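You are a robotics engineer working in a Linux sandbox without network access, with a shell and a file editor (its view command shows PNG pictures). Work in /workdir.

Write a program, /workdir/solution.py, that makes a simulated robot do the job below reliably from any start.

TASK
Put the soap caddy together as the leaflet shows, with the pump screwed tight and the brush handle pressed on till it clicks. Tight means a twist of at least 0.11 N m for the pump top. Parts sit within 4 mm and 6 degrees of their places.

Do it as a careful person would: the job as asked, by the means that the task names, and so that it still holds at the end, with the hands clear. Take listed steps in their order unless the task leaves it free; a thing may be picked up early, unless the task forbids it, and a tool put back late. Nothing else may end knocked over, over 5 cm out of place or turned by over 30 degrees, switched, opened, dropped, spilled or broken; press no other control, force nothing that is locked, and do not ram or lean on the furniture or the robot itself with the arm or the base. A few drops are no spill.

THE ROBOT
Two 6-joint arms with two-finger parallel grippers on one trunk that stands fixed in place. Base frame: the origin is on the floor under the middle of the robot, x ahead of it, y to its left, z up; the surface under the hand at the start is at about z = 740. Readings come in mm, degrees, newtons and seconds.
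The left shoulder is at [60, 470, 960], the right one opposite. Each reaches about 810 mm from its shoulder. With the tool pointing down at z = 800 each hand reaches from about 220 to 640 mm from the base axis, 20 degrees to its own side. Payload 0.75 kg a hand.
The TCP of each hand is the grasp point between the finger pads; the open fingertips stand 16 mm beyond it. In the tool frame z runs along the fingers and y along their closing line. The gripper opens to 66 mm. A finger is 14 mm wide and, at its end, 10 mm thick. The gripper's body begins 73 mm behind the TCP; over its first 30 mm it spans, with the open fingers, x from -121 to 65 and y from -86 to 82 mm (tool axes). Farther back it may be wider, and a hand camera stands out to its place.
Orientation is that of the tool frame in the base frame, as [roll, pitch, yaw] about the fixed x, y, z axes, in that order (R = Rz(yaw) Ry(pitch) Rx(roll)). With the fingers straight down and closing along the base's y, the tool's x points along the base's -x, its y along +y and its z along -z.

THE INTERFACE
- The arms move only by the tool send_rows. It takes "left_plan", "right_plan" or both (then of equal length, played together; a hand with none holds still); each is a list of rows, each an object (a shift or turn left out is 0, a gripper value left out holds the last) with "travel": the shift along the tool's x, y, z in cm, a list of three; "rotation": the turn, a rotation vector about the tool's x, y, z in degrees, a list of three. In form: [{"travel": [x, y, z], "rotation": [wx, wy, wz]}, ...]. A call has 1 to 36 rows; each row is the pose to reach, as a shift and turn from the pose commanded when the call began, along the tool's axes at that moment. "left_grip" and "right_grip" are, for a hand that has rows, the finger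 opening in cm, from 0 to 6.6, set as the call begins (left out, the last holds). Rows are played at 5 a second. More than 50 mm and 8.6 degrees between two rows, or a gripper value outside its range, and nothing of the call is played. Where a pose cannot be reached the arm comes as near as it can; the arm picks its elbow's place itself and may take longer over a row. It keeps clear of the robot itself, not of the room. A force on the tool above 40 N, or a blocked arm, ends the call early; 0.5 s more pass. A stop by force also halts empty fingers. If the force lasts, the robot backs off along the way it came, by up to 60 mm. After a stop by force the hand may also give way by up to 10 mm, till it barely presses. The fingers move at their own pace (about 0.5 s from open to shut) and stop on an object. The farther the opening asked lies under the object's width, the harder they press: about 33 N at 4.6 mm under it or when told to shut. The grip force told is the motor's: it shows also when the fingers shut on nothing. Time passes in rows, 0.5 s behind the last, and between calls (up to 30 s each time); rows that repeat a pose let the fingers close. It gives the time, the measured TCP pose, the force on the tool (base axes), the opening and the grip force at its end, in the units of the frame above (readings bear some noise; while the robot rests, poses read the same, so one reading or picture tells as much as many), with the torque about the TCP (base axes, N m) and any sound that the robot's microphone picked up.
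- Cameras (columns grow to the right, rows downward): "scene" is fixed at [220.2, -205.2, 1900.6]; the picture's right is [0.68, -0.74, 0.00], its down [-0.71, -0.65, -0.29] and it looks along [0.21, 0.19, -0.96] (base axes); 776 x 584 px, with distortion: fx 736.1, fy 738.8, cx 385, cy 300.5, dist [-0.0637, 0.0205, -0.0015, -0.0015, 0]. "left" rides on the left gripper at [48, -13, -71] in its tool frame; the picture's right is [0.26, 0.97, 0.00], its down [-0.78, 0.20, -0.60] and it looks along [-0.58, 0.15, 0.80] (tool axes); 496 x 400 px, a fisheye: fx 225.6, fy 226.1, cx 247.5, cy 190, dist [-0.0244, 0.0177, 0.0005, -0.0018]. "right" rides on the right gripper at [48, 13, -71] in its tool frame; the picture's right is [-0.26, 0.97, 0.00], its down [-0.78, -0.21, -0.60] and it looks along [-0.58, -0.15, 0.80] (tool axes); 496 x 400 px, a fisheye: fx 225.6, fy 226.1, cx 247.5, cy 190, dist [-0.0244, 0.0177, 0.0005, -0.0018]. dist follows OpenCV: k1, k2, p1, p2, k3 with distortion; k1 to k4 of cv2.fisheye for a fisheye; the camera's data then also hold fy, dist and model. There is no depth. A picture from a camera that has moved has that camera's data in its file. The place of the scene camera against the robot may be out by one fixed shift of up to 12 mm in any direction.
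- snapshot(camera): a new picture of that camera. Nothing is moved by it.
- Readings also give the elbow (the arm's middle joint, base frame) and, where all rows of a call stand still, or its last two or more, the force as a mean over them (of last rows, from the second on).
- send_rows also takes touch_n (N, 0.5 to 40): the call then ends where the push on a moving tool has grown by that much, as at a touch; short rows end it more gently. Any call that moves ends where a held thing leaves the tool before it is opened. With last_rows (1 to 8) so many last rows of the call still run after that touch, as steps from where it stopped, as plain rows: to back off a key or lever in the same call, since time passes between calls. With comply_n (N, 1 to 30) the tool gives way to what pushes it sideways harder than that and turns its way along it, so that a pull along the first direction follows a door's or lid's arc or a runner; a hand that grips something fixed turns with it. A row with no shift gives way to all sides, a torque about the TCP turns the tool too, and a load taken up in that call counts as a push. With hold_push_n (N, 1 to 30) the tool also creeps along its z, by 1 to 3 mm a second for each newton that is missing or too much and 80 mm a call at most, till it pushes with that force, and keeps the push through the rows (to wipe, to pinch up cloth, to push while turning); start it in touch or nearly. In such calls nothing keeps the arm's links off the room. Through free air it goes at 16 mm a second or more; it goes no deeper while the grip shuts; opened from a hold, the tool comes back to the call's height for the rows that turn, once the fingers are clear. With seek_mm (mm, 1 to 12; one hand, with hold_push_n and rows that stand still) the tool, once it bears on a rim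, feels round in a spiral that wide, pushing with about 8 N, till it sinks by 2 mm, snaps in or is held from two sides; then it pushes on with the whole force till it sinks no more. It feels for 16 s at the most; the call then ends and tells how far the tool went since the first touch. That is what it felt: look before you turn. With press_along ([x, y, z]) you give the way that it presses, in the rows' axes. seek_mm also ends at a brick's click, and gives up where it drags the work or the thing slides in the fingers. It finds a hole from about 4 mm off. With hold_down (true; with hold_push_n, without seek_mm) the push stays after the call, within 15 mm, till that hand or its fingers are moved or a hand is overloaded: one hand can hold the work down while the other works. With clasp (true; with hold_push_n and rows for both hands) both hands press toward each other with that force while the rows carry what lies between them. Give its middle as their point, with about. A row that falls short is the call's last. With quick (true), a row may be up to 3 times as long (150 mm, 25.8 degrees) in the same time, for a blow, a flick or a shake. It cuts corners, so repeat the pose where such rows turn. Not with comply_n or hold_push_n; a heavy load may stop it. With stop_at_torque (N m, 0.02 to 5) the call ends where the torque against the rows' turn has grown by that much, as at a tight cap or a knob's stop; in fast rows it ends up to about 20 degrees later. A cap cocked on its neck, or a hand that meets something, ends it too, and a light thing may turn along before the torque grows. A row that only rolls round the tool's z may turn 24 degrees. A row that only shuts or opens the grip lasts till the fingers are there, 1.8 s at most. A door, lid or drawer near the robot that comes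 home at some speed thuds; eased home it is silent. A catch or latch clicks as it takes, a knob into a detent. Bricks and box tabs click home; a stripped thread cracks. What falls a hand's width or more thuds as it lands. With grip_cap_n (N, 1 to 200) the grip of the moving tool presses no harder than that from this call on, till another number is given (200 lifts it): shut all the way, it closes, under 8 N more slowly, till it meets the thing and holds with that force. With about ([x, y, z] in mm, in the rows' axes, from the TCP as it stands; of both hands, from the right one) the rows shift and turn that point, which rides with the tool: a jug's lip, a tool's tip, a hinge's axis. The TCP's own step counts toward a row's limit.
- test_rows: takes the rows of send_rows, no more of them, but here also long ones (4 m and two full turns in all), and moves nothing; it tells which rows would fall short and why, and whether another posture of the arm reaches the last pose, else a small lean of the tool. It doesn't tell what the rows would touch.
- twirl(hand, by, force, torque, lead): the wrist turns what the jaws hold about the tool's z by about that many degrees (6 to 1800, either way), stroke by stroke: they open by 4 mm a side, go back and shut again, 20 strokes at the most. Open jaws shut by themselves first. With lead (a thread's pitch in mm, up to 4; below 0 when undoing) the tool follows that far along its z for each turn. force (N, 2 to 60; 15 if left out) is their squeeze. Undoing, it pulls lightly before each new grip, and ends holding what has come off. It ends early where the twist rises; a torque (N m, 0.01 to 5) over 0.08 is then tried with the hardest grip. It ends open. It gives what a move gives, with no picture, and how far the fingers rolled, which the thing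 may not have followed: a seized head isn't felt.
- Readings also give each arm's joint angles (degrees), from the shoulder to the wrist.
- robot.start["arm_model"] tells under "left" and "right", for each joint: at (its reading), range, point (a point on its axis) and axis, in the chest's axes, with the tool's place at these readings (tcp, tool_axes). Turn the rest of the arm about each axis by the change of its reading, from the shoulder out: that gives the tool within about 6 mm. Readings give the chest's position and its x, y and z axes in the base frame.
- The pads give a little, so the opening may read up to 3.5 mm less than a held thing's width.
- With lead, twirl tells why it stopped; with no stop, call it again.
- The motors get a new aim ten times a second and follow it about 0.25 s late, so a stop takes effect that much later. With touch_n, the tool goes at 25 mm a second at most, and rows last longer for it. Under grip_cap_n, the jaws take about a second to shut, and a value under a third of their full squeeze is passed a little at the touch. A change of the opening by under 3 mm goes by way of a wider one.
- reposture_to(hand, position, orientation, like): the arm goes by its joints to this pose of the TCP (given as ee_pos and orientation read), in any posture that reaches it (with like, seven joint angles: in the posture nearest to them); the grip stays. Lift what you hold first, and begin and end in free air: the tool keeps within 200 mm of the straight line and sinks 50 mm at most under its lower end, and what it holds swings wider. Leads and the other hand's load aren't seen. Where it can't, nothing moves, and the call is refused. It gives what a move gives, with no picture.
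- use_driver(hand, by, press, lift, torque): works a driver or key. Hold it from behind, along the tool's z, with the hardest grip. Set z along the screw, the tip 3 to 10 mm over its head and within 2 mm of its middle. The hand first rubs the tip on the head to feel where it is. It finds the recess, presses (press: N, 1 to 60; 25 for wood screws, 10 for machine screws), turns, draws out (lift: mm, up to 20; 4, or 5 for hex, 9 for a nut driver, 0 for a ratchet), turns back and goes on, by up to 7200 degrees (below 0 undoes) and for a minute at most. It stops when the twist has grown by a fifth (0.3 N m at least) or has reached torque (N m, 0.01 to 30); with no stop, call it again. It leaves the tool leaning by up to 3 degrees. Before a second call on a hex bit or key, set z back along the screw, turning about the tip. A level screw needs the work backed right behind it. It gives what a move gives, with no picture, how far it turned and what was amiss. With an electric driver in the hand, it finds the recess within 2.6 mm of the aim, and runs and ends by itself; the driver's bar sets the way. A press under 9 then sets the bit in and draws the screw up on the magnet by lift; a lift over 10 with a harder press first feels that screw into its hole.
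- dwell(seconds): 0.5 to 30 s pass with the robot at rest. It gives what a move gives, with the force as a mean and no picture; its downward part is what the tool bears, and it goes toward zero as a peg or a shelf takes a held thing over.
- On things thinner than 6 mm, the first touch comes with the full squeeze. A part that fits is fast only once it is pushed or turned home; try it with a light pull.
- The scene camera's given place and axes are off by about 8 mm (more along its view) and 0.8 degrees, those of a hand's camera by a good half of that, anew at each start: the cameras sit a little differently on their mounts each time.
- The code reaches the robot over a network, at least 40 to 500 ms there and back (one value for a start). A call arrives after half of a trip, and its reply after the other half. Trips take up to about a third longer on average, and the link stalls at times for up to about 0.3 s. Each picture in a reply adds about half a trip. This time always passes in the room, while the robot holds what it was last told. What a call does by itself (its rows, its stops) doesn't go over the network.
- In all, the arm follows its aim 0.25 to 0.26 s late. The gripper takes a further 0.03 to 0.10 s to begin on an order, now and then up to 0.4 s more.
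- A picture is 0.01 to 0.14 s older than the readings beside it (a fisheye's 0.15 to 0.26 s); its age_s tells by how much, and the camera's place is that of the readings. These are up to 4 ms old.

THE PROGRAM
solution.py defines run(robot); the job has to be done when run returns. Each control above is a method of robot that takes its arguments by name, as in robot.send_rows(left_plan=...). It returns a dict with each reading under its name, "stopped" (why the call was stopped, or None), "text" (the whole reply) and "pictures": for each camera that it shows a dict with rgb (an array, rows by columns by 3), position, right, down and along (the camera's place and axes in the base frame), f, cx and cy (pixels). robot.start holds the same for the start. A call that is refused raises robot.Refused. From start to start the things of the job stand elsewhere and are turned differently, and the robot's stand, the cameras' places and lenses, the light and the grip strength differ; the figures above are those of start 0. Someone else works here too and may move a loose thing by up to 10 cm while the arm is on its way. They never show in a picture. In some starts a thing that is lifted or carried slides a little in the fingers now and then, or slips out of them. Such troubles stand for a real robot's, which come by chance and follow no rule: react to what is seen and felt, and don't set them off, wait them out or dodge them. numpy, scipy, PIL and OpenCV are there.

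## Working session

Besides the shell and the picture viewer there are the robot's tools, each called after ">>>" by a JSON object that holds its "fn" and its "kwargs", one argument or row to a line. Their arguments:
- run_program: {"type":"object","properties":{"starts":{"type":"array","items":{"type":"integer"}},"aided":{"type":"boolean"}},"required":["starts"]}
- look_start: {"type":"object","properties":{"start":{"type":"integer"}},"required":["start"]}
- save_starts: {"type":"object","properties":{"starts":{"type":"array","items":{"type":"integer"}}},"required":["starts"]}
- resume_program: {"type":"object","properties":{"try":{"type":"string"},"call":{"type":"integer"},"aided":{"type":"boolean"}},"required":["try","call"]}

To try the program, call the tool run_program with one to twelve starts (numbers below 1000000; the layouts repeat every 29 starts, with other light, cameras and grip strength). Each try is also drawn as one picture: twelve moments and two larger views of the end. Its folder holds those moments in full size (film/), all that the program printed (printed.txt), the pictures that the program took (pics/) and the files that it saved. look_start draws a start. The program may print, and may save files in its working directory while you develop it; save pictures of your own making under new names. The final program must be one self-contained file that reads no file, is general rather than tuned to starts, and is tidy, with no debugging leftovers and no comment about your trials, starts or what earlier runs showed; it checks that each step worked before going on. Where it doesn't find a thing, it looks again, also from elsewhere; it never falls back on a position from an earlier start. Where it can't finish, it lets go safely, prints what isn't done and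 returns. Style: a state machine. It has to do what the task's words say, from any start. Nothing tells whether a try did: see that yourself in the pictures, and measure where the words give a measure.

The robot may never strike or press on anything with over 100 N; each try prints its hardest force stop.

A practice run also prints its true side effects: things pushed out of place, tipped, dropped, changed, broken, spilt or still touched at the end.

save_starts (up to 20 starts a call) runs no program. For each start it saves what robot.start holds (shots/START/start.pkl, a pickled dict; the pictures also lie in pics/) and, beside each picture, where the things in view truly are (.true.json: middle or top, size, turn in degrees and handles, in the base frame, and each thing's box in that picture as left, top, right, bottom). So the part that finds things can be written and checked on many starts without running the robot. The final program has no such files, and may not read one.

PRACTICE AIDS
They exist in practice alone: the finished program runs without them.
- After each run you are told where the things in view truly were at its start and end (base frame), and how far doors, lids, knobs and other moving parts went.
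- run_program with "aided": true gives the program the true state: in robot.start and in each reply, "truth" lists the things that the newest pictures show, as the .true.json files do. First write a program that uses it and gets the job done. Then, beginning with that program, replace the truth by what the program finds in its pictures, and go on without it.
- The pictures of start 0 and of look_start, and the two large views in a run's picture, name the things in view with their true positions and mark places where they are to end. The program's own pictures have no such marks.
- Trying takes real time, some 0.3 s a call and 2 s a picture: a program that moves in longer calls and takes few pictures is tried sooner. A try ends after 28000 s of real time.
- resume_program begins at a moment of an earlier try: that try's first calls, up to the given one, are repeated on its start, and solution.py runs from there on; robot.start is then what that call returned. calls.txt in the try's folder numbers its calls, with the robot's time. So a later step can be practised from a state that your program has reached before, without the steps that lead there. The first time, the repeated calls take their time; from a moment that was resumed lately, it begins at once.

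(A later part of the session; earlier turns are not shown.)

```bash
cd /workdir && ls && wc -l src/* && cat mk.sh && cat dev.json && cat src/a_geo.py src/b_shape.py
```

```text
__pycache__
ba.py
ba0.pkl
ba1.pkl
ba2.pkl
ba2.py
ba3.pkl
ba3.py
ba4.pkl
bav.py
cpix.pkl
cstat.pkl
cstat.py
dev.json
devlib.py
dump.py
dv.py
e1.py
exp1.py
exp2.py
exp3.py
exp4.py
explib.py
fing.pkl
fing.py
fing2.py
geo.py
jc.py
kin.py
mdl.py
mk.sh
mont.py
ov.py
parts0.py
pics
rd.py
runs
shots
show.py
solution.py
src
start0
t.py
t1.py
t10.py
t11.py
t12.py
t2.py
t3.py
t4.py
t5.py
t6.py
t7.py
t8.py
t9.py
tp.py
tp2.py
tp3.py
v
  172 src/a_geo.py
  245 src/b_shape.py
   47 src/c_hand.py
  183 src/d_view.py
  313 src/e_world.py
  343 src/f_plan.py
  185 src/g_arm.py
  209 src/h_job.py
 1697 total
#!/bin/bash
# usage: mk.sh extra files...   builds solution.py from src
cd /workdir; cat src/[a-z]_*.py | grep -v '^from [a-z]_[a-z]* import \*' > solution.py; for f in "$@"; do cat $f >> solution.py; done; python -m py_compile solution.py
{"state":"exp1"}
"""Assembles the soap caddy with two arms.

One estimate (World) holds the pose of every part and the errors of the arms and cameras; each picture
refines it by fitting the parts' edges. The job itself is the state machine in Job.
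Lengths are in mm, angles in degrees, poses are 4 x 4 matrices.
"""
import functools
import itertools
from typing import NamedTuple

import cv2
import numpy as np
from scipy.ndimage import gaussian_filter1d
from scipy.spatial import ConvexHull
from scipy.spatial.transform import Rotation

TABLE = 740.0
HANDS = ("left", "right")
I3, I4 = np.eye(3), np.eye(4)
UP = np.array([0.0, 0.0, 1.0])
DOWN = np.diag([-1.0, 1.0, -1.0])


# ---------------------------------------------------------------- geometry

def rot(axis, angle):
    c, s = np.cos(np.radians(angle)), np.sin(np.radians(angle))
    i, j = (axis + 1) % 3, (axis + 2) % 3
    R = np.eye(3)
    R[i, i], R[i, j], R[j, i], R[j, j] = c, -s, s, c
    return R


def rot_x(angle):
    return rot(0, angle)


def rot_y(angle):
    return rot(1, angle)


def rot_z(angle):
    return rot(2, angle)


def from_vector(w):
    return cv2.Rodrigues(np.radians(np.asarray(w, float)))[0]


def to_vector(R):
    return Rotation.from_matrix(R).as_rotvec(degrees=True)


def pose(p=(0, 0, 0), R=I3):
    M = np.eye(4)
    M[:3, :3], M[:3, 3] = R, p
    return M


def inv(M):
    return pose(-M[:3, :3].T @ M[:3, 3], M[:3, :3].T)


def apply(M, P):
    return np.asarray(P, float) @ M[:3, :3].T + M[:3, 3]


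def nudge(d):
    """The pose of a shift and a rotation vector (six numbers)."""
    return pose(d[:3], from_vector(d[3:]))


def between(A, B):
    """The six numbers that lead from pose A to pose B, in A's axes."""
    D = inv(A) @ B
    return np.r_[D[:3, 3], to_vector(D[:3, :3])]


def shifted(M, v):
    return pose(M[:3, 3] + v, M[:3, :3])


def norm(v):
    return np.linalg.norm(v, axis=-1)


def unit(v):
    return v / (norm(v)[..., None] + 1e-12)


def angle_of(a, b):
    return np.degrees(np.arccos(np.clip(unit(a) @ unit(b), -1, 1)))


def heading(v):
    return np.degrees(np.arctan2(v[1], v[0]))


def wrapped(angle, period=360):
    return (angle + period / 2) % period - period / 2


def aligning(a, b):
    """The shortest rotation that takes direction a to direction b."""
    return from_vector(unit(np.cross(a, b)) * angle_of(a, b))


def project(cam, P):
    """Pixels of points given in the camera's frame."""
    x, y, z, k = P[..., 0], P[..., 1], P[..., 2], cam["dist"]
    if cam["model"] == "fisheye":
        r = np.hypot(x, y) + 1e-9
        t = np.arctan2(r, z)
        s = t * (1 + t**2 * (k[0] + t**2 * (k[1] + t**2 * (k[2] + t**2 * k[3])))) / r
        u, v = x * s, y * s
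    else:
        x, y = x / z, y / z
        r2 = x * x + y * y
        s = 1 + r2 * (k[0] + r2 * (k[1] + r2 * k[4]))
        u = x * s + 2 * k[2] * x * y + k[3] * (r2 + 2 * x * x)
        v = y * s + k[2] * (r2 + 2 * y * y) + 2 * k[3] * x * y
    return np.stack([cam["f"] * u + cam["cx"], cam["fy"] * v + cam["cy"]], -1)


# ---------------------------------------------------------------- the arms' kinematics

SHOULDER = {"left": np.array([60.0, 470.0, 960.0]), "right": np.array([60.0, -470.0, 960.0])}
JOINT_SIGN = {"left": np.array([-1.0, 1, 1, -1, 1, -1]), "right": np.ones(6)}
UPPER, UPPER_BEND, FOREARM, HAND = 305.85, 11.227, 300.0, 199.7
JOINT_MIN = np.array([-170.0, -100, 25, -168, -100, -166])
JOINT_MAX = np.array([170.0, 68, 168, 168, 122, 166])


def arm_links(hand, q):
    """The elbow, the wrist and the tool's pose at joint angles q."""
    base = rot_z(q[0])
    fore = base @ rot_y(q[1] + q[2])
    R = fore @ rot_z(q[3]) @ rot_y(q[4]) @ rot_z(q[5])
    elbow = SHOULDER[hand] + UPPER * (base @ rot_y(q[1] + UPPER_BEND))[:, 2]
    wrist = elbow + FOREARM * fore[:, 2]
    return elbow, wrist, pose(wrist + HAND * R[:, 2], R)


def forward(hand, q):
    return arm_links(hand, q)[2]


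def inverse(hand, M, near=None):
    """Joint angles for a tool pose, with the wrist in the posture nearest to near; None if it is too far."""
    w = M[:3, 3] - HAND * M[:3, 2] - SHOULDER[hand]
    d = norm(w)
    if not 40 < d < UPPER + FOREARM - 0.01:
        return None
    bend = np.degrees(np.arccos((d * d - UPPER**2 - FOREARM**2) / (2 * UPPER * FOREARM)))
    lift = np.degrees(np.arccos((UPPER**2 + d * d - FOREARM**2) / (2 * UPPER * d)))
    q = [heading(w), np.degrees(np.arccos(w[2] / d)) - lift - UPPER_BEND, bend + UPPER_BEND]
    W = (rot_z(q[0]) @ rot_y(q[1] + q[2])).T @ M[:3, :3]
    wrist = np.array([heading(W[:, 2]), np.degrees(np.arccos(np.clip(W[2, 2], -1, 1))), heading(W[2] * [-1, 1, 0])])
    options = wrist, wrapped(wrist * [1, -1, 1] + [180, 0, 180])
    if near is None:
        return np.r_[q, options[int(abs(wrist[0]) > 90)]]
    return np.r_[q, min((near[3:] + wrapped(v - near[3:]) for v in options), key=lambda v: norm(v - near[3:]))]


def jacobian(hand, q, point):
    """The shift of a point that rides with the tool, and the tool's turn, for a degree of each joint (base axes)."""
    elbow, wrist, M = arm_links(hand, q)
    across, fore = rot_z(q[0])[:, 1], rot_z(q[0]) @ rot_y(q[1] + q[2]) @ rot_z(q[3])
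    axes = np.array([UP, across, across, fore[:, 2], fore[:, 1], M[:3, 2]])
    pivots = np.array([SHOULDER[hand], SHOULDER[hand], elbow, wrist, wrist, wrist])
    return np.c_[np.radians(np.cross(axes, point - pivots)), axes].T

from a_geo import *
# ---------------------------------------------------------------- shapes

GROUND, CREAM, BAMBOO, GREEN, BROWN, ORANGE, RED, WOOD, BRISTLE, STEEL, BLACK, WHITE, ROBOT = range(13)


class Shape:
    """A thing as convex solids, with the edges that a camera can find on it and the extra berth that it is given."""

    def __init__(self, berth=0.0):
        self.solids, self.edges, self.outlines, self.berth = [], [], [], berth

    def solid(self, material, corners):
        corners = np.array(corners, float)
        planes = ConvexHull(corners).equations
        planes = planes[np.unique(np.round(planes, 3), axis=0, return_index=True)[1]]
        middle = (corners.min(0) + corners.max(0)) / 2
        self.solids.append((material, corners, planes, middle, norm(corners - middle).max()))

    def line(self, a, b, step=5.0):
        a, b = np.array(a, float), np.array(b, float)
        n = max(1, round(norm(b - a) / step))
        self.edges += [np.r_[a + (i + 0.5) / n * (b - a), (b - a) / n, 0] for i in range(n)]

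    def box(self, material, a, b, step=5.0):
        corners = np.array(list(itertools.product(*zip(a, b))), float)
        self.solid(material, corners)
        for i, bit in itertools.product(range(8), (1, 2, 4)):
            if step and not i & bit:
                self.line(corners[i], corners[i | bit], step)

    def circle(self, r, z, M=I4, smooth=False):
        """A round edge; a smooth one shows only where it is part of the outline."""
        n = int(12 + 0.8 * r)
        for a in np.arange(n) * 2 * np.pi / n:
            along = np.array([-np.sin(a), np.cos(a), 0]) * 2 * np.pi * r / n
            self.edges.append(np.r_[apply(M, [r * np.cos(a), r * np.sin(a), z]), M[:3, :3] @ along, smooth])

    def turned(self, material, profile, M=I4, step=4.0):
        """A convex body of revolution about M's z through the profile's (radius, height) pairs."""
        a = np.arange(20) * np.pi / 10
        self.solid(material, apply(M, np.vstack([np.c_[r * np.cos(a), r * np.sin(a), z + 0 * a] for r, z in profile])))
        for (r0, z0), (r1, z1) in zip(profile, profile[1:]):
            length = np.hypot(r1 - r0, z1 - z0)
            n = max(1, round(length / step)) if step else 0
            for f in (np.arange(n) + 0.5) / max(n, 1):
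                self.outlines.append(np.r_[M[:3].T.ravel(), r0 + f * (r1 - r0), z0 + f * (z1 - z0), (r1 - r0) / (z1 - z0), length / n])

    def done(self):
        self.edges, self.outlines = np.reshape(self.edges, (-1, 7)), np.reshape(self.outlines, (-1, 16))
        self.corners = np.vstack([s[1] for s in self.solids])
        self.low, self.high = self.corners.min(0), self.corners.max(0)
        self.middle = (self.low + self.high) / 2
        self.radius = norm(self.corners - self.middle).max()
        self.planes = np.vstack([s[2] for s in self.solids])
        self.firsts = np.cumsum([0] + [len(s[2]) for s in self.solids[:-1]])
        return self

    def points(self):
        """Points along the edges of the solids, the farther apart the wider the berth."""
        step, points = 3.5 + self.berth, [self.corners]
        for _, corners, *_ in self.solids:
            hull = ConvexHull(corners)
            for face, (simplex, neighbours) in enumerate(zip(hull.simplices, hull.neighbors)):
                for i, other in enumerate(neighbours):
                    if other > face and hull.equations[face, :3] @ hull.equations[other, :3] < 0.9999:
                        a, b = corners[np.delete(simplex, i)]
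                        points.append(np.linspace(a, b, 2 + int(norm(b - a) / step)))
        points = np.vstack(points)
        return points[np.unique(np.round(points / (0.7 * step)), axis=0, return_index=True)[1]]

    def samples(self, eye):
        """Points on the edges and on the round outlines seen from eye, the stretch each stands for, and which are smooth."""
        points, stretches = [self.edges[:, :3]], [self.edges[:, 3:6]]
        axes, origin = self.outlines[:, :9].reshape(-1, 3, 3), self.outlines[:, 9:12]
        r, z, slope, length = self.outlines[:, 12:].T
        c = np.einsum("nij,nj->ni", axes, eye - origin)
        cos = (r - slope * (z - c[:, 2])) / (np.hypot(c[:, 0], c[:, 1]) + 1e-9)
        there = np.abs(cos) < 0.97
        for side in (-1, 1):
            a = np.arctan2(c[:, 1], c[:, 0]) + side * np.arccos(np.clip(cos, -1, 1))
            point = np.c_[r * np.cos(a), r * np.sin(a), z]
            along = unit(np.c_[slope * np.cos(a), slope * np.sin(a), 1 + 0 * a]) * length[:, None]
            points.append((np.einsum("nij,ni->nj", axes, point) + origin)[there])
            stretches.append(np.einsum("nij,ni->nj", axes, along)[there])
        points = np.vstack(points)
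        return points, np.vstack(stretches), np.r_[self.edges[:, 6], np.zeros(len(points) - len(self.edges))] > 0

    def cast(self, eye, rays):
        """How far unit rays from eye go till they meet the shape, and the material there."""
        far, what = np.full(len(rays), np.inf), np.zeros(len(rays), int)
        for material, _, planes, middle, radius in self.solids:
            v = middle - eye
            k = np.flatnonzero(v @ v - np.maximum(rays @ v, 0) ** 2 < radius**2)
            rate = rays[k] @ planes[:, :3].T
            t = -(planes[:, :3] @ eye + planes[:, 3]) / np.where(rate == 0, 1e-12, rate)
            enter, leave = np.where(rate < 0, t, 0).max(1), np.where(rate >= 0, t, np.inf).min(1)
            hit = (enter < leave) & (enter < far[k])
            far[k[hit]], what[k[hit]] = enter[hit], material
        return far, what

    def gap(self, points, limit):
        """A lower bound of the points' least distance from the shape, below zero inside, and limit at the most."""
        points = points[(np.abs(points - self.middle) < self.high - self.middle + limit).all(1)]
        heights = self.planes[:, :3] @ points.T + self.planes[:, 3:]
        return np.maximum.reduceat(heights, self.firsts).min(initial=limit)


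SIDES = (-1, 1)
CELL_Y, DISH_FLOOR, SOCKET_X, SOCKET_Y, SOCKET_TOP = -13.9, 10.0, 80.2, 37.2, 36.0
SLOT_X, CELL_X, RAIL_BAR = 41.1, 70.6, 135.2


def dish_shape():
    s = Shape()
    s.box(CREAM, (-113, -52, 0), (113, 52, 8))
    for u in SIDES:
        s.box(CREAM, (u * 101.2, CELL_Y - 35.5, 8), (u * 108.1, CELL_Y + 35.5, 26.9), 0)
        for x, y in ((101.2, 30.2), (108.1, 35.5)):
            s.line((u * x, CELL_Y - y, 26.9), (u * x, CELL_Y + y, 26.9))
            for v in SIDES:
                s.line((u * 23.3, CELL_Y + v * y, 26.9), (u * x, CELL_Y + v * y, 26.9))
                s.line((u * 23.3, CELL_Y + v * y, 8), (u * 23.3, CELL_Y + v * y, 26.9))
        for v in SIDES:
            s.box(CREAM, (u * 23.3, CELL_Y + v * 30.2, 8), (u * 108.1, CELL_Y + v * 35.5, 26.9), 0)
        socket = pose((u * SOCKET_X, SOCKET_Y, 0))
        s.turned(CREAM, [(10.4, 8), (10.4, SOCKET_TOP)], socket)
        s.circle(10.4, SOCKET_TOP, socket)
        s.circle(6.2, SOCKET_TOP, socket)
    return s.done()


def grid_shape():
    s = Shape()
    s.box(BAMBOO, (-100, -28.9, 0), (100, 28.9, 8))
    return s.done()


def frame_shape():
    s = Shape()
    for u in SIDES:
        s.box(GREEN, (-100, u * 26.3, 0), (100, u * 28.9, 60), 0)
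        s.box(GREEN, (u * 97.5, -28.9, 0), (u * 100, 28.9, 60), 0)
        for z, (x, y) in itertools.product((0, 60), ((100, 28.9), (97.5, 26.3))):
            s.line((-x, u * y, z), (x, u * y, z))
            s.line((u * x, -y, z), (u * x, y, z))
        for v in SIDES:
            s.line((u * 100, v * 28.9, 0), (u * 100, v * 28.9, 60))
            for w in SIDES:
                s.box(GREEN, (u * SLOT_X + w * 3.3, v * 22.8, 0), (u * SLOT_X + w * 5.7, v * 26.3, 59.2), 0)
                s.line((u * SLOT_X + w * 3.3, v * 22.8, 59.2), (u * SLOT_X + w * 3.3, v * 26.3, 59.2))
    return s.done()


def partition_shape():
    s = Shape()
    s.box(BAMBOO, (-2.5, -25.5, 0), (2.5, 25.5, 74), 4)
    return s.done()


STAND_SLOTS = (pose((-50.1, 0, 8)), pose((-5.0, 0, 8)))


def stand_shape():
    s = Shape()
    s.box(BROWN, (-70, -30, 0), (70, 30, 7.7))
    post = pose((46.3, 0, 0))
    s.turned(BROWN, [(10.5, 7.7), (10.5, 82)], post)
    s.circle(10.5, 82, post)
    s.circle(4.6, 82, post)
    for slot, u in itertools.product(STAND_SLOTS, SIDES):
        s.box(BROWN, (slot[0, 3] + u * 3.3, -28, 7.7), (slot[0, 3] + u * 9.8, 28, 26), 0)
        s.line((slot[0, 3] + u * 9.8, -28, 26), (slot[0, 3] + u * 9.8, 28, 26))
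    return s.done()


def bottle_shape():
    s = Shape()
    s.turned(ORANGE, [(24.3, 0), (24.3, 83), (12.6, 93.6)])
    s.turned(ORANGE, [(10.8, 93.6), (10.8, 110)])
    for r, z in ((24.3, 0), (10.8, 110), (8.3, 110)):
        s.circle(r, z)
    s.circle(24.3, 83, smooth=True)
    return s.done()


def head_shape():
    s = Shape()
    s.turned(BRISTLE, [(20.5, 0), (20.5, 21)], step=0)
    s.turned(WOOD, [(23.85, 21), (23.85, 30.1)])
    s.turned(STEEL, [(4.6, 30.1), (4.6, 42)])
    for r, z in ((23.85, 21), (23.85, 30.1), (4.6, 42)):
        s.circle(r, z)
    return s.done()


def handle_shape():
    s = Shape()
    s.turned(RED, [(13.5, 0), (13.5, 8), (12.9, 16), (12.1, 23)])
    s.turned(RED, [(12.1, 23), (15.3, 30), (19.4, 36), (19.8, 42), (19.8, 48), (15.8, 53), (9.2, 55)], step=2)
    s.circle(13.5, 0)
    for r, z in ((19.4, 36), (19.8, 48), (15.8, 53), (9.2, 55)):
        s.circle(r, z, smooth=True)
    return s.done()


def rail_shape():
    s = Shape()
    bar = pose((0, 0, RAIL_BAR), rot_y(90))
    s.turned(WOOD, [(9, -56), (9, 56)], bar)
    for u in SIDES:
        leg = pose((u * SOCKET_X, 0, 0))
        s.turned(STEEL, [(3.8, 0), (3.8, RAIL_BAR - 12)], leg)
        s.turned(STEEL, [(3.8, u * 56), (3.8, u * 68)], bar)
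        s.turned(STEEL, [(4, -9), (4, 9)], pose((u * 75.5, 0, RAIL_BAR - 4.7), rot_y(-45 * u)), 0)
        s.circle(3.8, 0, leg)
        s.circle(9, u * 56, bar)
    return s.done()


def pump_shape():
    s = Shape()
    s.turned(WHITE, [(2.5, 0), (2.5, 57.4)])
    s.turned(BLACK, [(14.75, 57.4), (14.75, 75)])
    s.turned(STEEL, [(4.6, 75), (4.6, 89.9)])
    s.turned(BLACK, [(10.6, 89.9), (10.6, 100.3)])
    s.box(BLACK, (-3.7, -35.3, 94), (3.7, -10, 100.3), 4)
    for r, z in ((2.5, 0), (14.75, 57.4), (14.75, 75), (10.6, 89.9), (10.6, 100.3)):
        s.circle(r, z)
    return s.done()


def leaflet_shape():
    s = Shape(berth=6)
    corners = [(-210, 0, 0), (210, 0, 0), (210, 142, 264), (-210, 142, 264)]
    s.solid(CREAM, corners + [(x, y + 3, z) for x, y, z in corners])
    for a, b in zip(corners, corners[1:] + corners[:1]):
        s.line(a, b, 12)
    return s.done()


SHAPES = {"leaflet": leaflet_shape(), "dish": dish_shape(), "grid": grid_shape(), "frame": frame_shape(),
          "stand": stand_shape(), "partition 1": partition_shape(), "partition 2": partition_shape(), "bottle": bottle_shape(),
          "head": head_shape(), "handle": handle_shape(), "rail": rail_shape(), "pump": pump_shape()}
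```

```bash
cd /workdir && cat src/c_hand.py src/d_view.py
```

```text
from b_shape import *
FINGER_TIP = np.array([(8.4, 0.7, 17.2), (-1.4, 0.1, 15.8), (-1.4, 2, 15.8)])
FINGER_WINDOW = np.array([(0.2, 2.8, -6.2), (-11.2, 5.7, -39.9)])
FINGER_KNEE = np.array([(19.3, 23.55, -36), (19.3, 5.6, -36), (-19.75, 5.2, -36), (-19.75, 22, -36)])
FINGER_ROOT = np.array([(x, y, z) for x, z in ((26, -55), (-25.5, -55), (21, -74), (-21, -74)) for y in (6.8, 27)])


@functools.lru_cache(maxsize=None)
def finger_shape(opening):
    s = Shape()
    for u in SIDES:
        tip, knee, root, window = ((p + [0, opening / 2, 0]) * [1, u, 1] for p in (FINGER_TIP, FINGER_KNEE, FINGER_ROOT, FINGER_WINDOW))
        s.solid(ROBOT, np.r_[tip, knee])
        s.solid(ROBOT, np.r_[knee, root])
        s.line(0.75 * tip[0] + 0.25 * tip[1], 0.25 * tip[0] + 0.75 * tip[1], 1.5)
        s.line(0.97 * tip[1] + 0.03 * knee[2], knee[2], 2)
        s.line(0.3 * tip[0] + 0.7 * knee[0], 0.96 * tip[0] + 0.04 * knee[0], 2)
        s.line(*window, 2)
    return s.done()


def body_shape(side):
    """The gripper behind its fingers, with the lens on that side."""
    s = Shape(berth=5)
    s.box(ROBOT, (-21, -84, -104), (19, 84, -73), 0)
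    s.box(ROBOT, (-38, -42, -116), (32, 42, -80), 0)
    s.box(ROBOT, (-121, -24, -152), (-68, 24, -96), 0)
    s.box(ROBOT, (-68, -22, -142), (-30, 22, -112), 0)
    s.box(ROBOT, (32, 0, -100), (65, 27 * side, -71), 0)
    s.turned(ROBOT, [(36, -HAND - 20), (36, -116)], step=0)
    return s.done()


def link_shape():
    s = Shape(berth=15)
    s.turned(ROBOT, [(38, -20), (38, 320)], step=0)
    return s.done()


BODY, LINK = {"left": body_shape(-1), "right": body_shape(1)}, link_shape()


def arm_things(hand, q, opening):
    """Shape and pose of an arm's fingers, gripper, forearm and upper arm."""
    elbow, wrist, M = arm_links(hand, q)
    links = [(LINK, pose(a, rot_z(q[0]) @ rot_y(pitch))) for a, pitch in ((elbow, q[1] + q[2]), (SHOULDER[hand], q[1] + UPPER_BEND))]
    return [(finger_shape(round(4 * opening) / 4), M), (BODY[hand], M)] + links
from c_hand import *
# ---------------------------------------------------------------- pictures

# hue, its spread, then the ranges of saturation and of brightness against the mat's
COLOURS = {BAMBOO: (38, 9, 0.25, 1.1, 0.3, 9), GREEN: (125, 30, 0.17, 1.1, 0.12, 9), BROWN: (28, 8, 0.42, 1.1, 0.25, 1.7),
           ORANGE: (20, 7, 0.48, 1.1, 0.3, 9), RED: (4, 8, 0.35, 1.1, 0.3, 9), WOOD: (31, 8, 0.3, 0.8, 0.5, 9),
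           BRISTLE: (42, 14, 0.2, 0.8, 0.3, 9)}
MAT = np.array([112.0, 121.0, 127.0])


def ramp(v, edge, width):
    return np.clip(0.5 + (v - edge) / width, 0, 1)


def likeness(raw, gain):
    """How well each pixel suits each material, from 0 to 1; gain balances the picture on the mat's colour."""
    rgb = raw * gain.astype(np.float32)
    glare, blank = ramp(raw.max(2), 240, 24), ramp(raw.min(2), 232, 24)
    hue, saturation, value = cv2.split(cv2.cvtColor(rgb, cv2.COLOR_RGB2HSV))
    value = value / MAT.max()
    warmth = np.log((rgb[..., 0] + 8) / (rgb[..., 2] + 8))
    like = {m: ramp(-np.abs(wrapped(hue - h)), -1.4 * dh - 10 * glare, dh) * ramp(saturation, s0 * (1 - 0.4 * glare), 0.12) * ramp(-saturation, -s1, 0.12)
            * ramp(value, v0, 0.15) * ramp(-value, -v1, 0.4) for m, (h, dh, s0, s1, v0, v1) in COLOURS.items()}
    pale = ramp(-saturation, -0.3, 0.12)
    like[CREAM] = pale * np.maximum(ramp(warmth, 0.04, 0.1) * ramp(value, 0.8, 0.4), blank)
    like[WHITE] = pale * np.maximum(ramp(warmth, 0.0, 0.1) * ramp(value, 1.1, 0.3), blank)
    like[STEEL] = pale * np.maximum(ramp(warmth, -0.03, 0.08) * ramp(value, 0.5, 0.3), np.maximum(ramp(value, 1.45, 0.3), blank))
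    like[BLACK] = like[ROBOT] = ramp(-value, -0.62, 0.25) * ramp(-saturation * value, -0.14, 0.08)
    like[GROUND] = 0 * value
    return np.stack([like[m] for m in range(len(like))], -1).astype(np.float32)


def sampled(image, uv):
    uv = uv.astype(np.float32)
    return cv2.remap(image, uv[..., 0], uv[..., 1], cv2.INTER_LINEAR, borderMode=cv2.BORDER_REPLICATE)


def in_sight(cam, P, margin=4):
    """Pixels of points in the camera's frame, and which of them the picture covers."""
    uv = project(cam, P)
    height, width = cam["rgb"].shape[:2]
    seen = (P[..., 2] > 0.3 * norm(P)) & (uv > margin).all(-1) & (uv < [width - 1 - margin, height - 1 - margin]).all(-1)
    if cam["model"] == "fisheye":
        seen &= norm(uv - [cam["cx"], cam["cy"]]) < width / 2 - 2 - margin
    return uv, seen


def cast_all(things, eye, rays):
    """How far rays from eye go among things (pairs of shape and pose), and the material that they meet."""
    far, what = np.full(len(rays), np.inf), np.zeros(len(rays), int)
    for shape, M in things:
        v = apply(M, shape.middle) - eye
        k = np.flatnonzero((v @ v - np.maximum(rays @ v, 0) ** 2 < shape.radius**2))
        if len(k):
            f, w = shape.cast(apply(inv(M), eye), rays[k] @ M[:3, :3])
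            nearer = f < far[k]
            far[k[nearer]], what[k[nearer]] = f[nearer], w[nearer]
    return far, what


class Edges:
    """The visible edge points of a shape in a picture, each with the picture's edges nearby that might be it."""

    def __init__(self, view, shape, M, things, reach):
        """M is the shape's pose and things are all that can hide it, in the camera's frame."""
        points, stretches, smooth = shape.samples(inv(M)[:3, 3])
        lever, P, along = points - shape.middle, apply(M, points), stretches @ M[:3, :3].T
        uv, seen = in_sight(view.cam, P)
        seen[seen] = cast_all(things, np.zeros(3), unit(P[seen]))[0] > norm(P[seen]) - 1.5
        lever, P, along, uv, smooth = lever[seen], P[seen], along[seen], uv[seen], smooth[seen]
        rate = np.stack([project(view.cam, P + 0.01 * e) - uv for e in I3], -1) / 0.01
        tangent = np.einsum("nij,nj->ni", rate, along)
        normal = unit(tangent)[:, ::-1] * [-1, 1]
        across = np.einsum("ni,nij->nj", normal, rate)
        pixel = across / norm(across)[:, None] ** 2
        sides = [cast_all(things, np.zeros(3), unit(P + u * 1.5 * pixel)) for u in SIDES]
        keep = (norm(tangent) > 0.5) & ~(smooth & (sides[0][1] == sides[1][1]))
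        for far, what in sides:
            keep &= (far > norm(P) - 12) | ((what != ROBOT) & (far > norm(P) - 40))
        push = (across @ M[:3, :3])[keep]
        self.rates = np.c_[push, np.radians(np.cross(lever[keep], push))]
        self.uv, self.normal = uv[keep], normal[keep]
        self.length = np.minimum(norm(tangent[keep]), 12.0)
        self.noise = np.hypot(0.3, 0.12 * norm(push))
        self.telling = self.length * np.where(sides[0][1] == sides[1][1], 0.3, 1.0)[keep]
        self.count = len(self.uv)
        if self.count:
            self._find(view, [what[keep] for _, what in sides], reach)

    def _find(self, view, materials, reach):
        d = np.arange(-2 * int(reach) - 6, 2 * int(reach) + 7) / 2
        line = self.uv[:, None] + d[None, :, None] * self.normal[:, None]
        side = (self.normal[:, ::-1] * [-1, 1])[:, None]
        strip = sum(sampled(view.rgb, line + o * side) for o in (-1, 0, 1)) / 3
        step = norm(strip[:, 2:] - strip[:, :-2]) / (strip[:, 1:-1].max(2) + 50)
        before, here, after = step[:, 2:-4], step[:, 3:-3], step[:, 4:-2]
        offset = d[4:-4] + 0.25 * (before - after) / np.minimum(before - 2 * here + after, -1e-6)
        score = ((here > before) & (here >= after)) * here**2 / (here**2 + 0.055**2)
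        col, row = np.moveaxis(np.clip(np.rint(line).astype(int), 0, np.array(view.rgb.shape[1::-1]) - 1), -1, 0)
        a, b = (m[:, None] for m in materials)
        low, high = (row[:, :-8], col[:, :-8]), (row[:, 8:], col[:, 8:])
        suits_a = np.where(a == GROUND, 1 - 0.6 * view.like[(*low, b)], view.like[(*low, a)])
        suits_b = np.where(b == GROUND, 1 - 0.6 * view.like[(*high, a)], view.like[(*high, b)])
        score = score * np.where(a == b, 0.1 + 0.7 * np.maximum(suits_a, suits_b), (0.2 + 0.8 * suits_a) * (0.2 + 0.8 * suits_b))
        best = np.argsort(-score, axis=1)[:, :5]
        self.score = np.take_along_axis(score, best, 1)
        self.offset = np.where(self.score > 0, np.take_along_axis(offset, best, 1), 99)

    def support(self, moves, blur):
        """For each move of the shape (six numbers), how well each candidate edge is met."""
        miss = self.offset - (moves @ self.rates.T)[..., None]
        return self.score * np.exp(-0.5 * (miss / np.hypot(blur, self.noise)[:, None]) ** 2)

    def worth(self, moves, blur):
        return np.log(1 + self.support(moves, blur).max(-1) / 0.15) @ self.length / 12

    def settle(self, moves, mean, spread, blurs, trust):
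        """Slides each move onto the edges under a prior; gives the moves and the information in the edges."""
        prior = np.linalg.inv(spread)
        for blur in blurs:
            met = self.support(moves, blur)
            sharp = met**2
            aim = (sharp * self.offset).sum(-1) / (sharp.sum(-1) + 1e-12)
            weight = met.max(-1) / (met.max(-1) + 0.15) * self.length * trust / (self.noise**2 + 0.25 * blur**2)
            information = np.einsum("kn,ni,nj->kij", weight, self.rates, self.rates)
            moves = np.linalg.solve(information + prior, ((weight * aim) @ self.rates + prior @ mean)[..., None])[..., 0]
        return moves, information


class View:
    """One picture with its colours balanced on the mat."""

    def __init__(self, camera, cam, eye, gain):
        self.camera, self.cam = camera, cam
        ground = np.stack(np.meshgrid(np.arange(270.0, 620, 6), np.arange(-290.0, 300, 6), [TABLE]), -1).reshape(-1, 3)
        uv, seen = in_sight(cam, apply(inv(eye), ground))
        rgb = cam["rgb"][uv[seen, 1].astype(int), uv[seen, 0].astype(int)] + 1.0
        tint = rgb / rgb.mean(1, keepdims=True) * gain / gain.mean() - MAT / MAT.mean()
        mat = (norm(tint) < 0.1) & (rgb.mean(1) > 55) & (rgb.mean(1) < 200)
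        if mat.sum() > 200:
            cool = tint[:, 0] - tint[:, 2]
            mat &= cool < np.percentile(cool[mat], 25) + 0.06
            gain = MAT / np.median(rgb[mat], axis=0)
        self.gain = gain
        self.rgb = cam["rgb"].astype(np.float32)
        self.like = likeness(cv2.GaussianBlur(self.rgb, (0, 0), 0.6), gain)

    def search(self, eye, group, blockers, poses, radius, cell=2.0):
        """Slides each of the poses over the table within radius, matching the colours of the group's silhouette.

        The group is a list of shapes with their poses against its first. Gives (score, pose) for each pose.
        """
        main = group[0][0]
        centre = apply(poses[0], main.middle)
        half = int((main.radius * 1.25 + 22) / cell)
        span = np.arange(-half - int(radius / cell), half + int(radius / cell) + 1) * cell
        plane = centre + np.stack(np.meshgrid(span, span, [0.0]), -1)[:, :, 0]
        uv, seen = in_sight(self.cam, apply(inv(eye), plane), 1)
        rays = plane[::3, ::3] - eye[:3, 3]
        far, other = (a.reshape(rays.shape[:2]) for a in cast_all(blockers, eye[:3, 3], unit(rays).reshape(-1, 3)))
        free, other = (a.repeat(3, 0).repeat(3, 1)[:len(span), :len(span)] for a in (far > norm(rays), other))
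        like = np.dstack([sampled(self.like[..., m], uv) for m in range(ROBOT + 1)])
        taken = np.take_along_axis(like, other[..., None], 2)[..., 0] * (other != ROBOT)
        materials = {s[0] for shape, _ in group for s in shape.solids}
        evidence = {m: (2 * like[..., m] * (1 - taken) - 1) * (seen & free) for m in materials}
        found = []
        for M in poses:
            labels = np.zeros((2 * half + 1, 2 * half + 1), np.uint8)
            solids = [(s[0], apply(M @ place, s[1]) - eye[:3, 3]) for shape, place in group for s in shape.solids]
            for material, v in sorted(solids, key=lambda s: -norm(s[1].mean(0))):
                flat = eye[:2, 3] + v[:, :2] * (centre[2] - eye[2, 3]) / np.minimum(v[:, 2:], -20) - centre[:2]
                cv2.fillConvexPoly(labels, cv2.convexHull(np.rint((flat / cell + half) * 16).astype(np.int32)), material, shift=4)
            score, total = 0, 1e-6
            for m in materials:
                inside = (labels == m).astype(np.float32)
                band = cv2.dilate(inside, np.ones((9, 9))) * (labels == 0)
                weight = np.sqrt(inside.sum())
                template = weight * (inside / (inside.sum() + 1) - band / (band.sum() + 1))
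                score, total = score + cv2.matchTemplate(evidence[m], template, cv2.TM_CCORR), total + 2 * weight
            _, best, _, at = cv2.minMaxLoc(score / total)
            found.append((best, shifted(M, [*((np.array(at) - len(score) // 2) * cell), 0])))
        return sorted(found, key=lambda f: -f[0])
```

```bash
cd /workdir && cat src/e_world.py
```

```text
from d_view import *
# ---------------------------------------------------------------- the estimate of the world

MOUNT = {"left": pose((48.0, -12.7, -70.0), from_vector((-31.15, -23.96, 72.45))),
         "right": pose((48.0, 12.8, -70.5), from_vector((-25.68, -33.37, 100.82)))}
JOINT_ERROR = np.array([1.5, 1.0, 1.2, 3.0, 2.0, 3.0])
JOINT_PLAY = np.array([0.2, 0.2, 0.25, 0.35, 0.35, 0.35])
PICTURE_ERROR = np.diag([0.08, 0.08, 0.08, 0.05, 0.05, 0.05]) ** 2


# How each part lies on the table: its poses at yaw 0, the yaws worth trying, and the doubt in its height and lean.
FLAT = (0.2, 0.2)
ANY_YAW, HALF_TURN = range(0, 360, 10), range(0, 180, 10)
RESTS = {"leaflet": ([I4], range(-105, -74, 3), (4.0, 1.5)), "dish": ([I4], ANY_YAW, FLAT), "frame": ([I4], HALF_TURN, FLAT),
         "grid": ([I4], HALF_TURN, FLAT), "stand": ([I4], ANY_YAW, FLAT),
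         "bottle": ([I4], [0], FLAT), "handle": ([I4], [0], FLAT), "head": ([I4], [0], FLAT),
         "rail": ([pose((0, 0, 4.0), rot_x(-87.9))], ANY_YAW, (0.7, 0.7)),
         "pump": ([pose((0, 0, 26.0), rot_y(98) @ rot_z(a)) for a in (-13, 193)], ANY_YAW, (5.0, 12.0))}


def resting(name, rest, xy, yaw):
    """The pose of a part that lies on the table in this way with its middle over xy."""
    M = pose((0, 0, TABLE), rot_z(yaw)) @ rest
    return shifted(M, [*(xy - apply(M, SHAPES[name].middle)[:2]), 0])


def spun(M, point, angles):
    """Pose M turned about the vertical through a point, by each of the angles."""
    return [pose(point, rot_z(a)) @ shifted(M, -point) for a in angles]


def camera_pose(cam):
    return pose(cam["position"], Rotation.from_matrix(np.column_stack([cam[k] for k in ("right", "down", "along")])).as_matrix())


class World:
    """A Kalman filter over the errors of both arms, of the cameras' mounts and of the parts' poses.

    Each part's pose is kept against its holder: the table (None), a hand or another part.
    """

    def __init__(self, scene):
        keys = ["scene"] + [(hand, k) for hand in HANDS for k in ("joints", "play", "mount")] + list(SHAPES)
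        self.block = {key: np.arange(6 * i, 6 * i + 6) for i, key in enumerate(keys)}
        self.x, self.P = np.zeros(6 * len(keys)), np.zeros((6 * len(keys), 6 * len(keys)))
        self.scene = camera_pose(scene)
        self.forget("scene", [8, 8, 12, 0.7, 0.7, 0.7])
        for hand in HANDS:
            self.forget((hand, "joints"), JOINT_ERROR)
            self.forget((hand, "play"), JOINT_PLAY)
            self.forget((hand, "mount"), [3.8, 3.0, 4.5, 0.3, 0.25, 0.3])
        self.base, self.holder, self.q, self.opening = {}, {}, {}, {}
        self.gain = {camera: np.ones(3) for camera in ("scene", *HANDS)}
        self.random = np.random.default_rng(0)

    # -- bookkeeping

    def forget(self, key, sigma):
        k = self.block[key]
        self.x[k], self.P[k], self.P[:, k] = 0, 0, 0
        self.P[k, k] = np.square(sigma)

    def loosen(self, key, sigma):
        self.P[self.block[key], self.block[key]] += np.square(sigma)

    def put(self, name, M, holder, sigma):
        """Sets a part's pose (given in the base frame); sigma is its doubt along and about the holder's axes."""
        self.base[name], self.holder[name] = M if holder is None else inv(self.where(holder)) @ M, holder
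        self.forget(name, sigma)

    def swap(self, a, b):
        """Exchanges the names of two like parts."""
        order = np.arange(len(self.x))
        order[self.block[a]], order[self.block[b]] = self.block[b], self.block[a]
        self.x, self.P = self.x[order], self.P[np.ix_(order, order)]
        for table in (self.base, self.holder):
            table[a], table[b] = table[b], table[a]

    def read(self, hand, q, opening):
        """Takes an arm's readings; the play in its joints is known the less the farther they have moved."""
        if hand in self.q:
            moved = np.abs(q - self.q[hand])
            keep = np.exp(-(moved + 0.2 * moved.max()) / 40)
            k = self.block[hand, "play"]
            self.x[k] *= keep
            self.P[k] *= keep[:, None]
            self.P[:, k] *= keep
            self.loosen((hand, "play"), JOINT_PLAY * np.sqrt(1 - keep**2))
        self.q[hand], self.opening[hand] = q, opening

    def joint_error(self, hand, x=None):
        x = self.x if x is None else x
        return x[self.block[hand, "joints"]] + x[self.block[hand, "play"]]

    def joints(self, hand, x=None):
        """An arm's true joint angles."""
        return self.q[hand] + self.joint_error(hand, x)

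    def where(self, name, x=None):
        """The pose of a part or of a hand's tool."""
        x = self.x if x is None else x
        if name in HANDS:
            return forward(name, self.joints(name, x))
        d, M, middle = x[self.block[name]], self.base[name], SHAPES[name].middle
        R = from_vector(d[3:]) @ M[:3, :3]
        M = pose(apply(M, middle) + d[:3] - R @ middle, R)
        return M if self.holder[name] is None else self.where(self.holder[name], x) @ M

    def mount(self, hand, x=None):
        d = (self.x if x is None else x)[self.block[hand, "mount"]]
        return pose(MOUNT[hand][:3, 3] + d[:3], from_vector(d[3:]) @ MOUNT[hand][:3, :3])

    def eye(self, camera, x=None):
        if camera == "scene":
            return self.scene @ nudge((self.x if x is None else x)[self.block["scene"]])
        return self.where(camera, x) @ self.mount(camera, x)

    def shape(self, name):
        return finger_shape(round(4 * self.opening[name]) / 4) if name in HANDS else SHAPES[name]

    def riders(self, name):
        """All parts that move with this part or hand."""
        direct = [n for n in self.base if self.holder[n] == name]
        return direct + [n for d in direct for n in self.riders(d)]

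    def parts(self, without=(), x=None):
        """Shape and pose of the parts."""
        return [(SHAPES[n], self.where(n, x)) for n in self.base if n not in without]

    def arm(self, hand, x=None):
        return arm_things(hand, self.joints(hand, x), self.opening[hand])

    def scenery(self, camera, without=(), x=None):
        """All that can get into a camera's view."""
        return self.parts(without, x) + [thing for hand in HANDS for thing in self.arm(hand, x)[:1 if hand == camera else 4]]

    def causes(self, name):
        """The blocks of the state that a pose depends on."""
        if name is None:
            return []
        if name in HANDS:
            return [(name, "joints"), (name, "play")]
        return [name] + (self.causes(self.holder[name]) if name != "scene" else [])

    def linearised(self, function, keys, x):
        """A pose that depends on the state, and its rates of change in its own axes."""
        M, H = function(x), np.zeros((6, len(x)))
        back = inv(M)
        for i in np.concatenate([self.block[k] for k in set(keys)]):
            y = x.copy()
            y[i] += 1e-3
            D = (back @ function(y) - I4) / 1e-3
            H[:, i] = np.r_[D[:3, 3], np.degrees([D[2, 1], D[0, 2], D[1, 0]])]
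        return M, H

    def seen_from(self, camera, name, x):
        """The pose of a thing's middle in a camera's frame, linearised."""
        keys = self.causes(name) + self.causes(camera) + ([(camera, "mount")] if camera in HANDS else [])
        middle = pose(self.shape(name).middle)
        return self.linearised(lambda y: inv(self.eye(camera, y)) @ self.where(name, y) @ middle, keys, x)

    def doubt(self, name, point, other):
        """The covariance of a point of one thing, and of its turn, against another thing, in the first one's axes."""
        keys = self.causes(name) + self.causes(other)
        H = self.linearised(lambda y: inv(self.where(other, y)) @ self.where(name, y) @ pose(point), keys, self.x)[1]
        return H @ self.P @ H.T

    # -- looking

    def view(self, camera, cam):
        view = View(camera, cam, self.eye(camera), self.gain[camera])
        self.gain[camera] = view.gain
        return view

    def edges(self, view, name, x, reach):
        back = inv(self.eye(view.camera, x))
        things = [(shape, back @ M) for shape, M in self.scenery(view.camera, x=x)]
        return Edges(view, self.shape(name), back @ self.where(name, x), things, reach)

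    def fit(self, view, name, guess=None):
        """Fits a thing's edges in a picture, from the estimate or from a guess at its pose.

        Gives the share of its edges that were met, their length in pixels, and the state and covariance that follow.
        """
        x = self.x
        M, H = self.seen_from(view.camera, name, x)
        cloud = H @ self.P @ H.T + PICTURE_ERROR
        if guess is not None:
            aim = inv(self.eye(view.camera)) @ guess @ pose(self.shape(name).middle)
            share = np.linalg.inv(cloud + np.diag([2.0, 2, 2, 3, 3, 3]) ** 2)
            x, cloud = x + self.P @ H.T @ share @ between(M, aim), cloud - cloud @ share @ cloud
        for turn in range(3):
            M, H = self.seen_from(view.camera, name, x)
            spread, mean = H @ self.P @ H.T + PICTURE_ERROR, H @ (self.x - x)
            moves, blurs, reach = np.zeros((1, 6)), (1.0, 0.7, 0.5, 0.4), 4
            if turn == 0:
                rates = self.edges(view, name, x, 1).rates
                if len(rates) < 8:
                    return 0.0, 0.0, self.x, self.P
                wide = np.sqrt(np.percentile(np.einsum("ni,ij,nj->n", rates, cloud, rates), 80))
                reach = np.clip(3 * wide, 4, 30)
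            edges = self.edges(view, name, x, reach)
            if edges.count < 8:
                return 0.0, 0.0, self.x, self.P
            if turn == 0 and wide > 0.6:
                blur = np.clip(wide / 3, 0.8, 3.5)
                moves = self.random.multivariate_normal(np.zeros(6), 1.3 * cloud, int(np.clip(150 * wide, 100, 1200)), method="eigh")
                moves = np.r_[moves[np.argsort(-edges.worth(moves, blur))[:15]], np.zeros((1, 6))]
                blurs = np.geomspace(blur, 0.5, 7)
            trust = 1 / 12 if turn == 0 else 1 / (12 + edges.length.sum() / 20)
            moves, information = edges.settle(moves, mean, spread, blurs, trust)
            strain = np.einsum("ki,ij,kj->k", moves - mean, np.linalg.inv(spread), moves - mean)
            k = np.argmax(edges.worth(moves, 0.5) - strain / 2)
            x = self.x + self.P @ H.T @ np.linalg.solve(spread, moves[k] - mean)
        met = np.minimum(edges.support(moves[k], 0.7).max(-1) / 0.4, 1) @ edges.telling
        information = information[k]
        link = self.P @ H.T
        P = self.P - link @ np.linalg.solve(np.eye(6) + information @ spread, information) @ link.T
        self.last = (edges, moves[k], strain[k])  # DEV
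        return met / edges.telling.sum(), edges.length.sum(), x, (P + P.T) / 2

    def find_fingers(self, view):
        """Learns how a hand's camera sits from the dark outline of the fingers. Gives whether they fitted."""
        hand, k = view.camera, self.block[view.camera, "mount"]
        points, along, _ = self.shape(hand).samples(np.zeros(3))
        back = inv(self.mount(hand))
        uv = project(view.cam, apply(back, points))
        normal = unit(project(view.cam, apply(back, points + 0.01 * along)) - uv)[:, ::-1] * [-1, 1]
        normal *= np.sign(points[:, 1:2])
        shifts = np.stack(np.meshgrid(*(np.arange(-n, n + 1.0) for n in (14, 11, 16))), -1).reshape(-1, 3)
        light = cv2.GaussianBlur(np.log(view.rgb.max(2) + 15) - view.like[..., ROBOT], (0, 0), 1)
        uv = project(view.cam, apply(back, points[::2] - shifts[:, None]))
        contrast = np.tanh(sampled(light, uv + 2 * normal[::2]) - sampled(light, uv - 2 * normal[::2])).mean(1)
        before = self.x, self.P
        self.x, self.P = self.x.copy(), self.P.copy()
        self.x[k[:3]] += shifts[contrast.argmax()]
        self.P[k[:3], k[:3]] = 1.2**2
        share, _, self.x, self.P = self.fit(view, hand)
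        if share < 0.75:
            self.x, self.P = before
        return share >= 0.75

    def refine(self, view, name):
        """Fits a thing where it is expected, and takes the fit over if it is good. Gives whether it was."""
        rates = self.edges(view, name, self.x, 1).rates
        if len(rates) < 8:
            return False
        H = self.seen_from(view.camera, name, self.x)[1]
        guess = None
        if name in RESTS and np.percentile(np.einsum("ni,ij,nj->n", rates, H @ self.P @ H.T, rates), 80) > 7**2:
            middle = apply(self.where(name), SHAPES[name].middle)
            score, guess = self.search(view, name, spun(self.where(name), middle, (-6, -3, 0, 3, 6)), 60)[0]
            if score < 0.25:
                return False
        if name in RESTS and self.holder[name] is None:
            height, lean = RESTS[name][2]
            self.loosen(name, [0.3, 0.3, height / 20, lean / 10, lean / 10, 0.2])
        share, length, x, P = self.fit(view, name, guess)
        self.note = f"{name} {share:.2f}/{self.last[2]:.0f}" if length else ""  # DEV
        if share < 0.6 or length < 40:
            return False
        self.x, self.P = x, P
        return True

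    def look(self, view, first=()):
        """Refines all parts that show well in a picture, the largest first. Gives the names of those that fitted."""
        size = {n: self.edges(view, n, self.x, 1).length.sum() for n in self.base if n != "leaflet"}
        order = sorted((n for n in size if size[n] > 150 or n in first), key=lambda n: (n not in first, -size[n]))
        self.notes = []  # DEV
        seen = []
        for name in order:
            self.note = name + " -"  # DEV
            if self.refine(view, name):
                seen.append(name)
            self.notes.append(self.note)  # DEV
        return seen

    def search(self, view, name, poses, radius, cell=2.0):
        """The poses, each moved over the table to where the colours of the part and its riders suit best."""
        group = [name] + self.riders(name)
        shapes = [(SHAPES[n], inv(self.where(name)) @ self.where(n)) for n in group]
        return view.search(self.eye(view.camera), shapes, self.scenery(view.camera, group), poses, radius, cell)

    def find(self, view, name, spots, radius):
        """Searches for a part that lies on the table near one of the spots, and keeps it if it is found."""
        rests, yaws, (height, lean) = RESTS[name]
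        before = self.x, self.P, dict(self.base), dict(self.holder)
        sigma = [25, 25, height, lean, lean, 10]
        self.x, self.P = self.x.copy(), self.P.copy()
        self.put(name, I4, None, sigma)
        if name == "stand" and name not in before[2]:
            for i, slot in enumerate(STAND_SLOTS):
                self.put(f"partition {i + 1}", slot, name, [0.5, 1, 0.2, 0.5, 1.5, 1])
        rough = [self.search(view, name, [resting(name, r, xy, a) for a in yaws], radius, 3.0)[0]
                 for xy in spots for r in rests]
        rough = [M for score, M in sorted(rough, key=lambda f: -f[0])[:4] if score > 0.15]
        trials = []
        for M, flip in itertools.product(rough, (0, 180) if name in ("dish", "stand") else (0,)):
            middle = apply(M, SHAPES[name].middle)
            score, M = self.search(view, name, spun(M, middle, flip + np.arange(-9, 10, 3) if len(yaws) > 1 else [0]), 14)[0]
            if score > 0.2 and not any(norm(between(M, t[2])) < 5 for t in trials):
                self.put(name, M, None, sigma)
                share, length, x, P = self.fit(view, name, M)
                trials.append((score + share * (length > 30), share, M, x, P))
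        self.trials = sorted([t[:2] for t in trials])[::-1]  # DEV
        best = max(trials, key=lambda t: t[0], default=None)
        if best is None or best[0] < 1.0 or best[1] < 0.5:
            self.x, self.P, self.base, self.holder = before
            return False
        self.base[name], self.x, self.P = best[2:]
        self.loosen(name, [2, 2, height / 2, lean / 1.5, lean / 1.5, 2])
        return True
```

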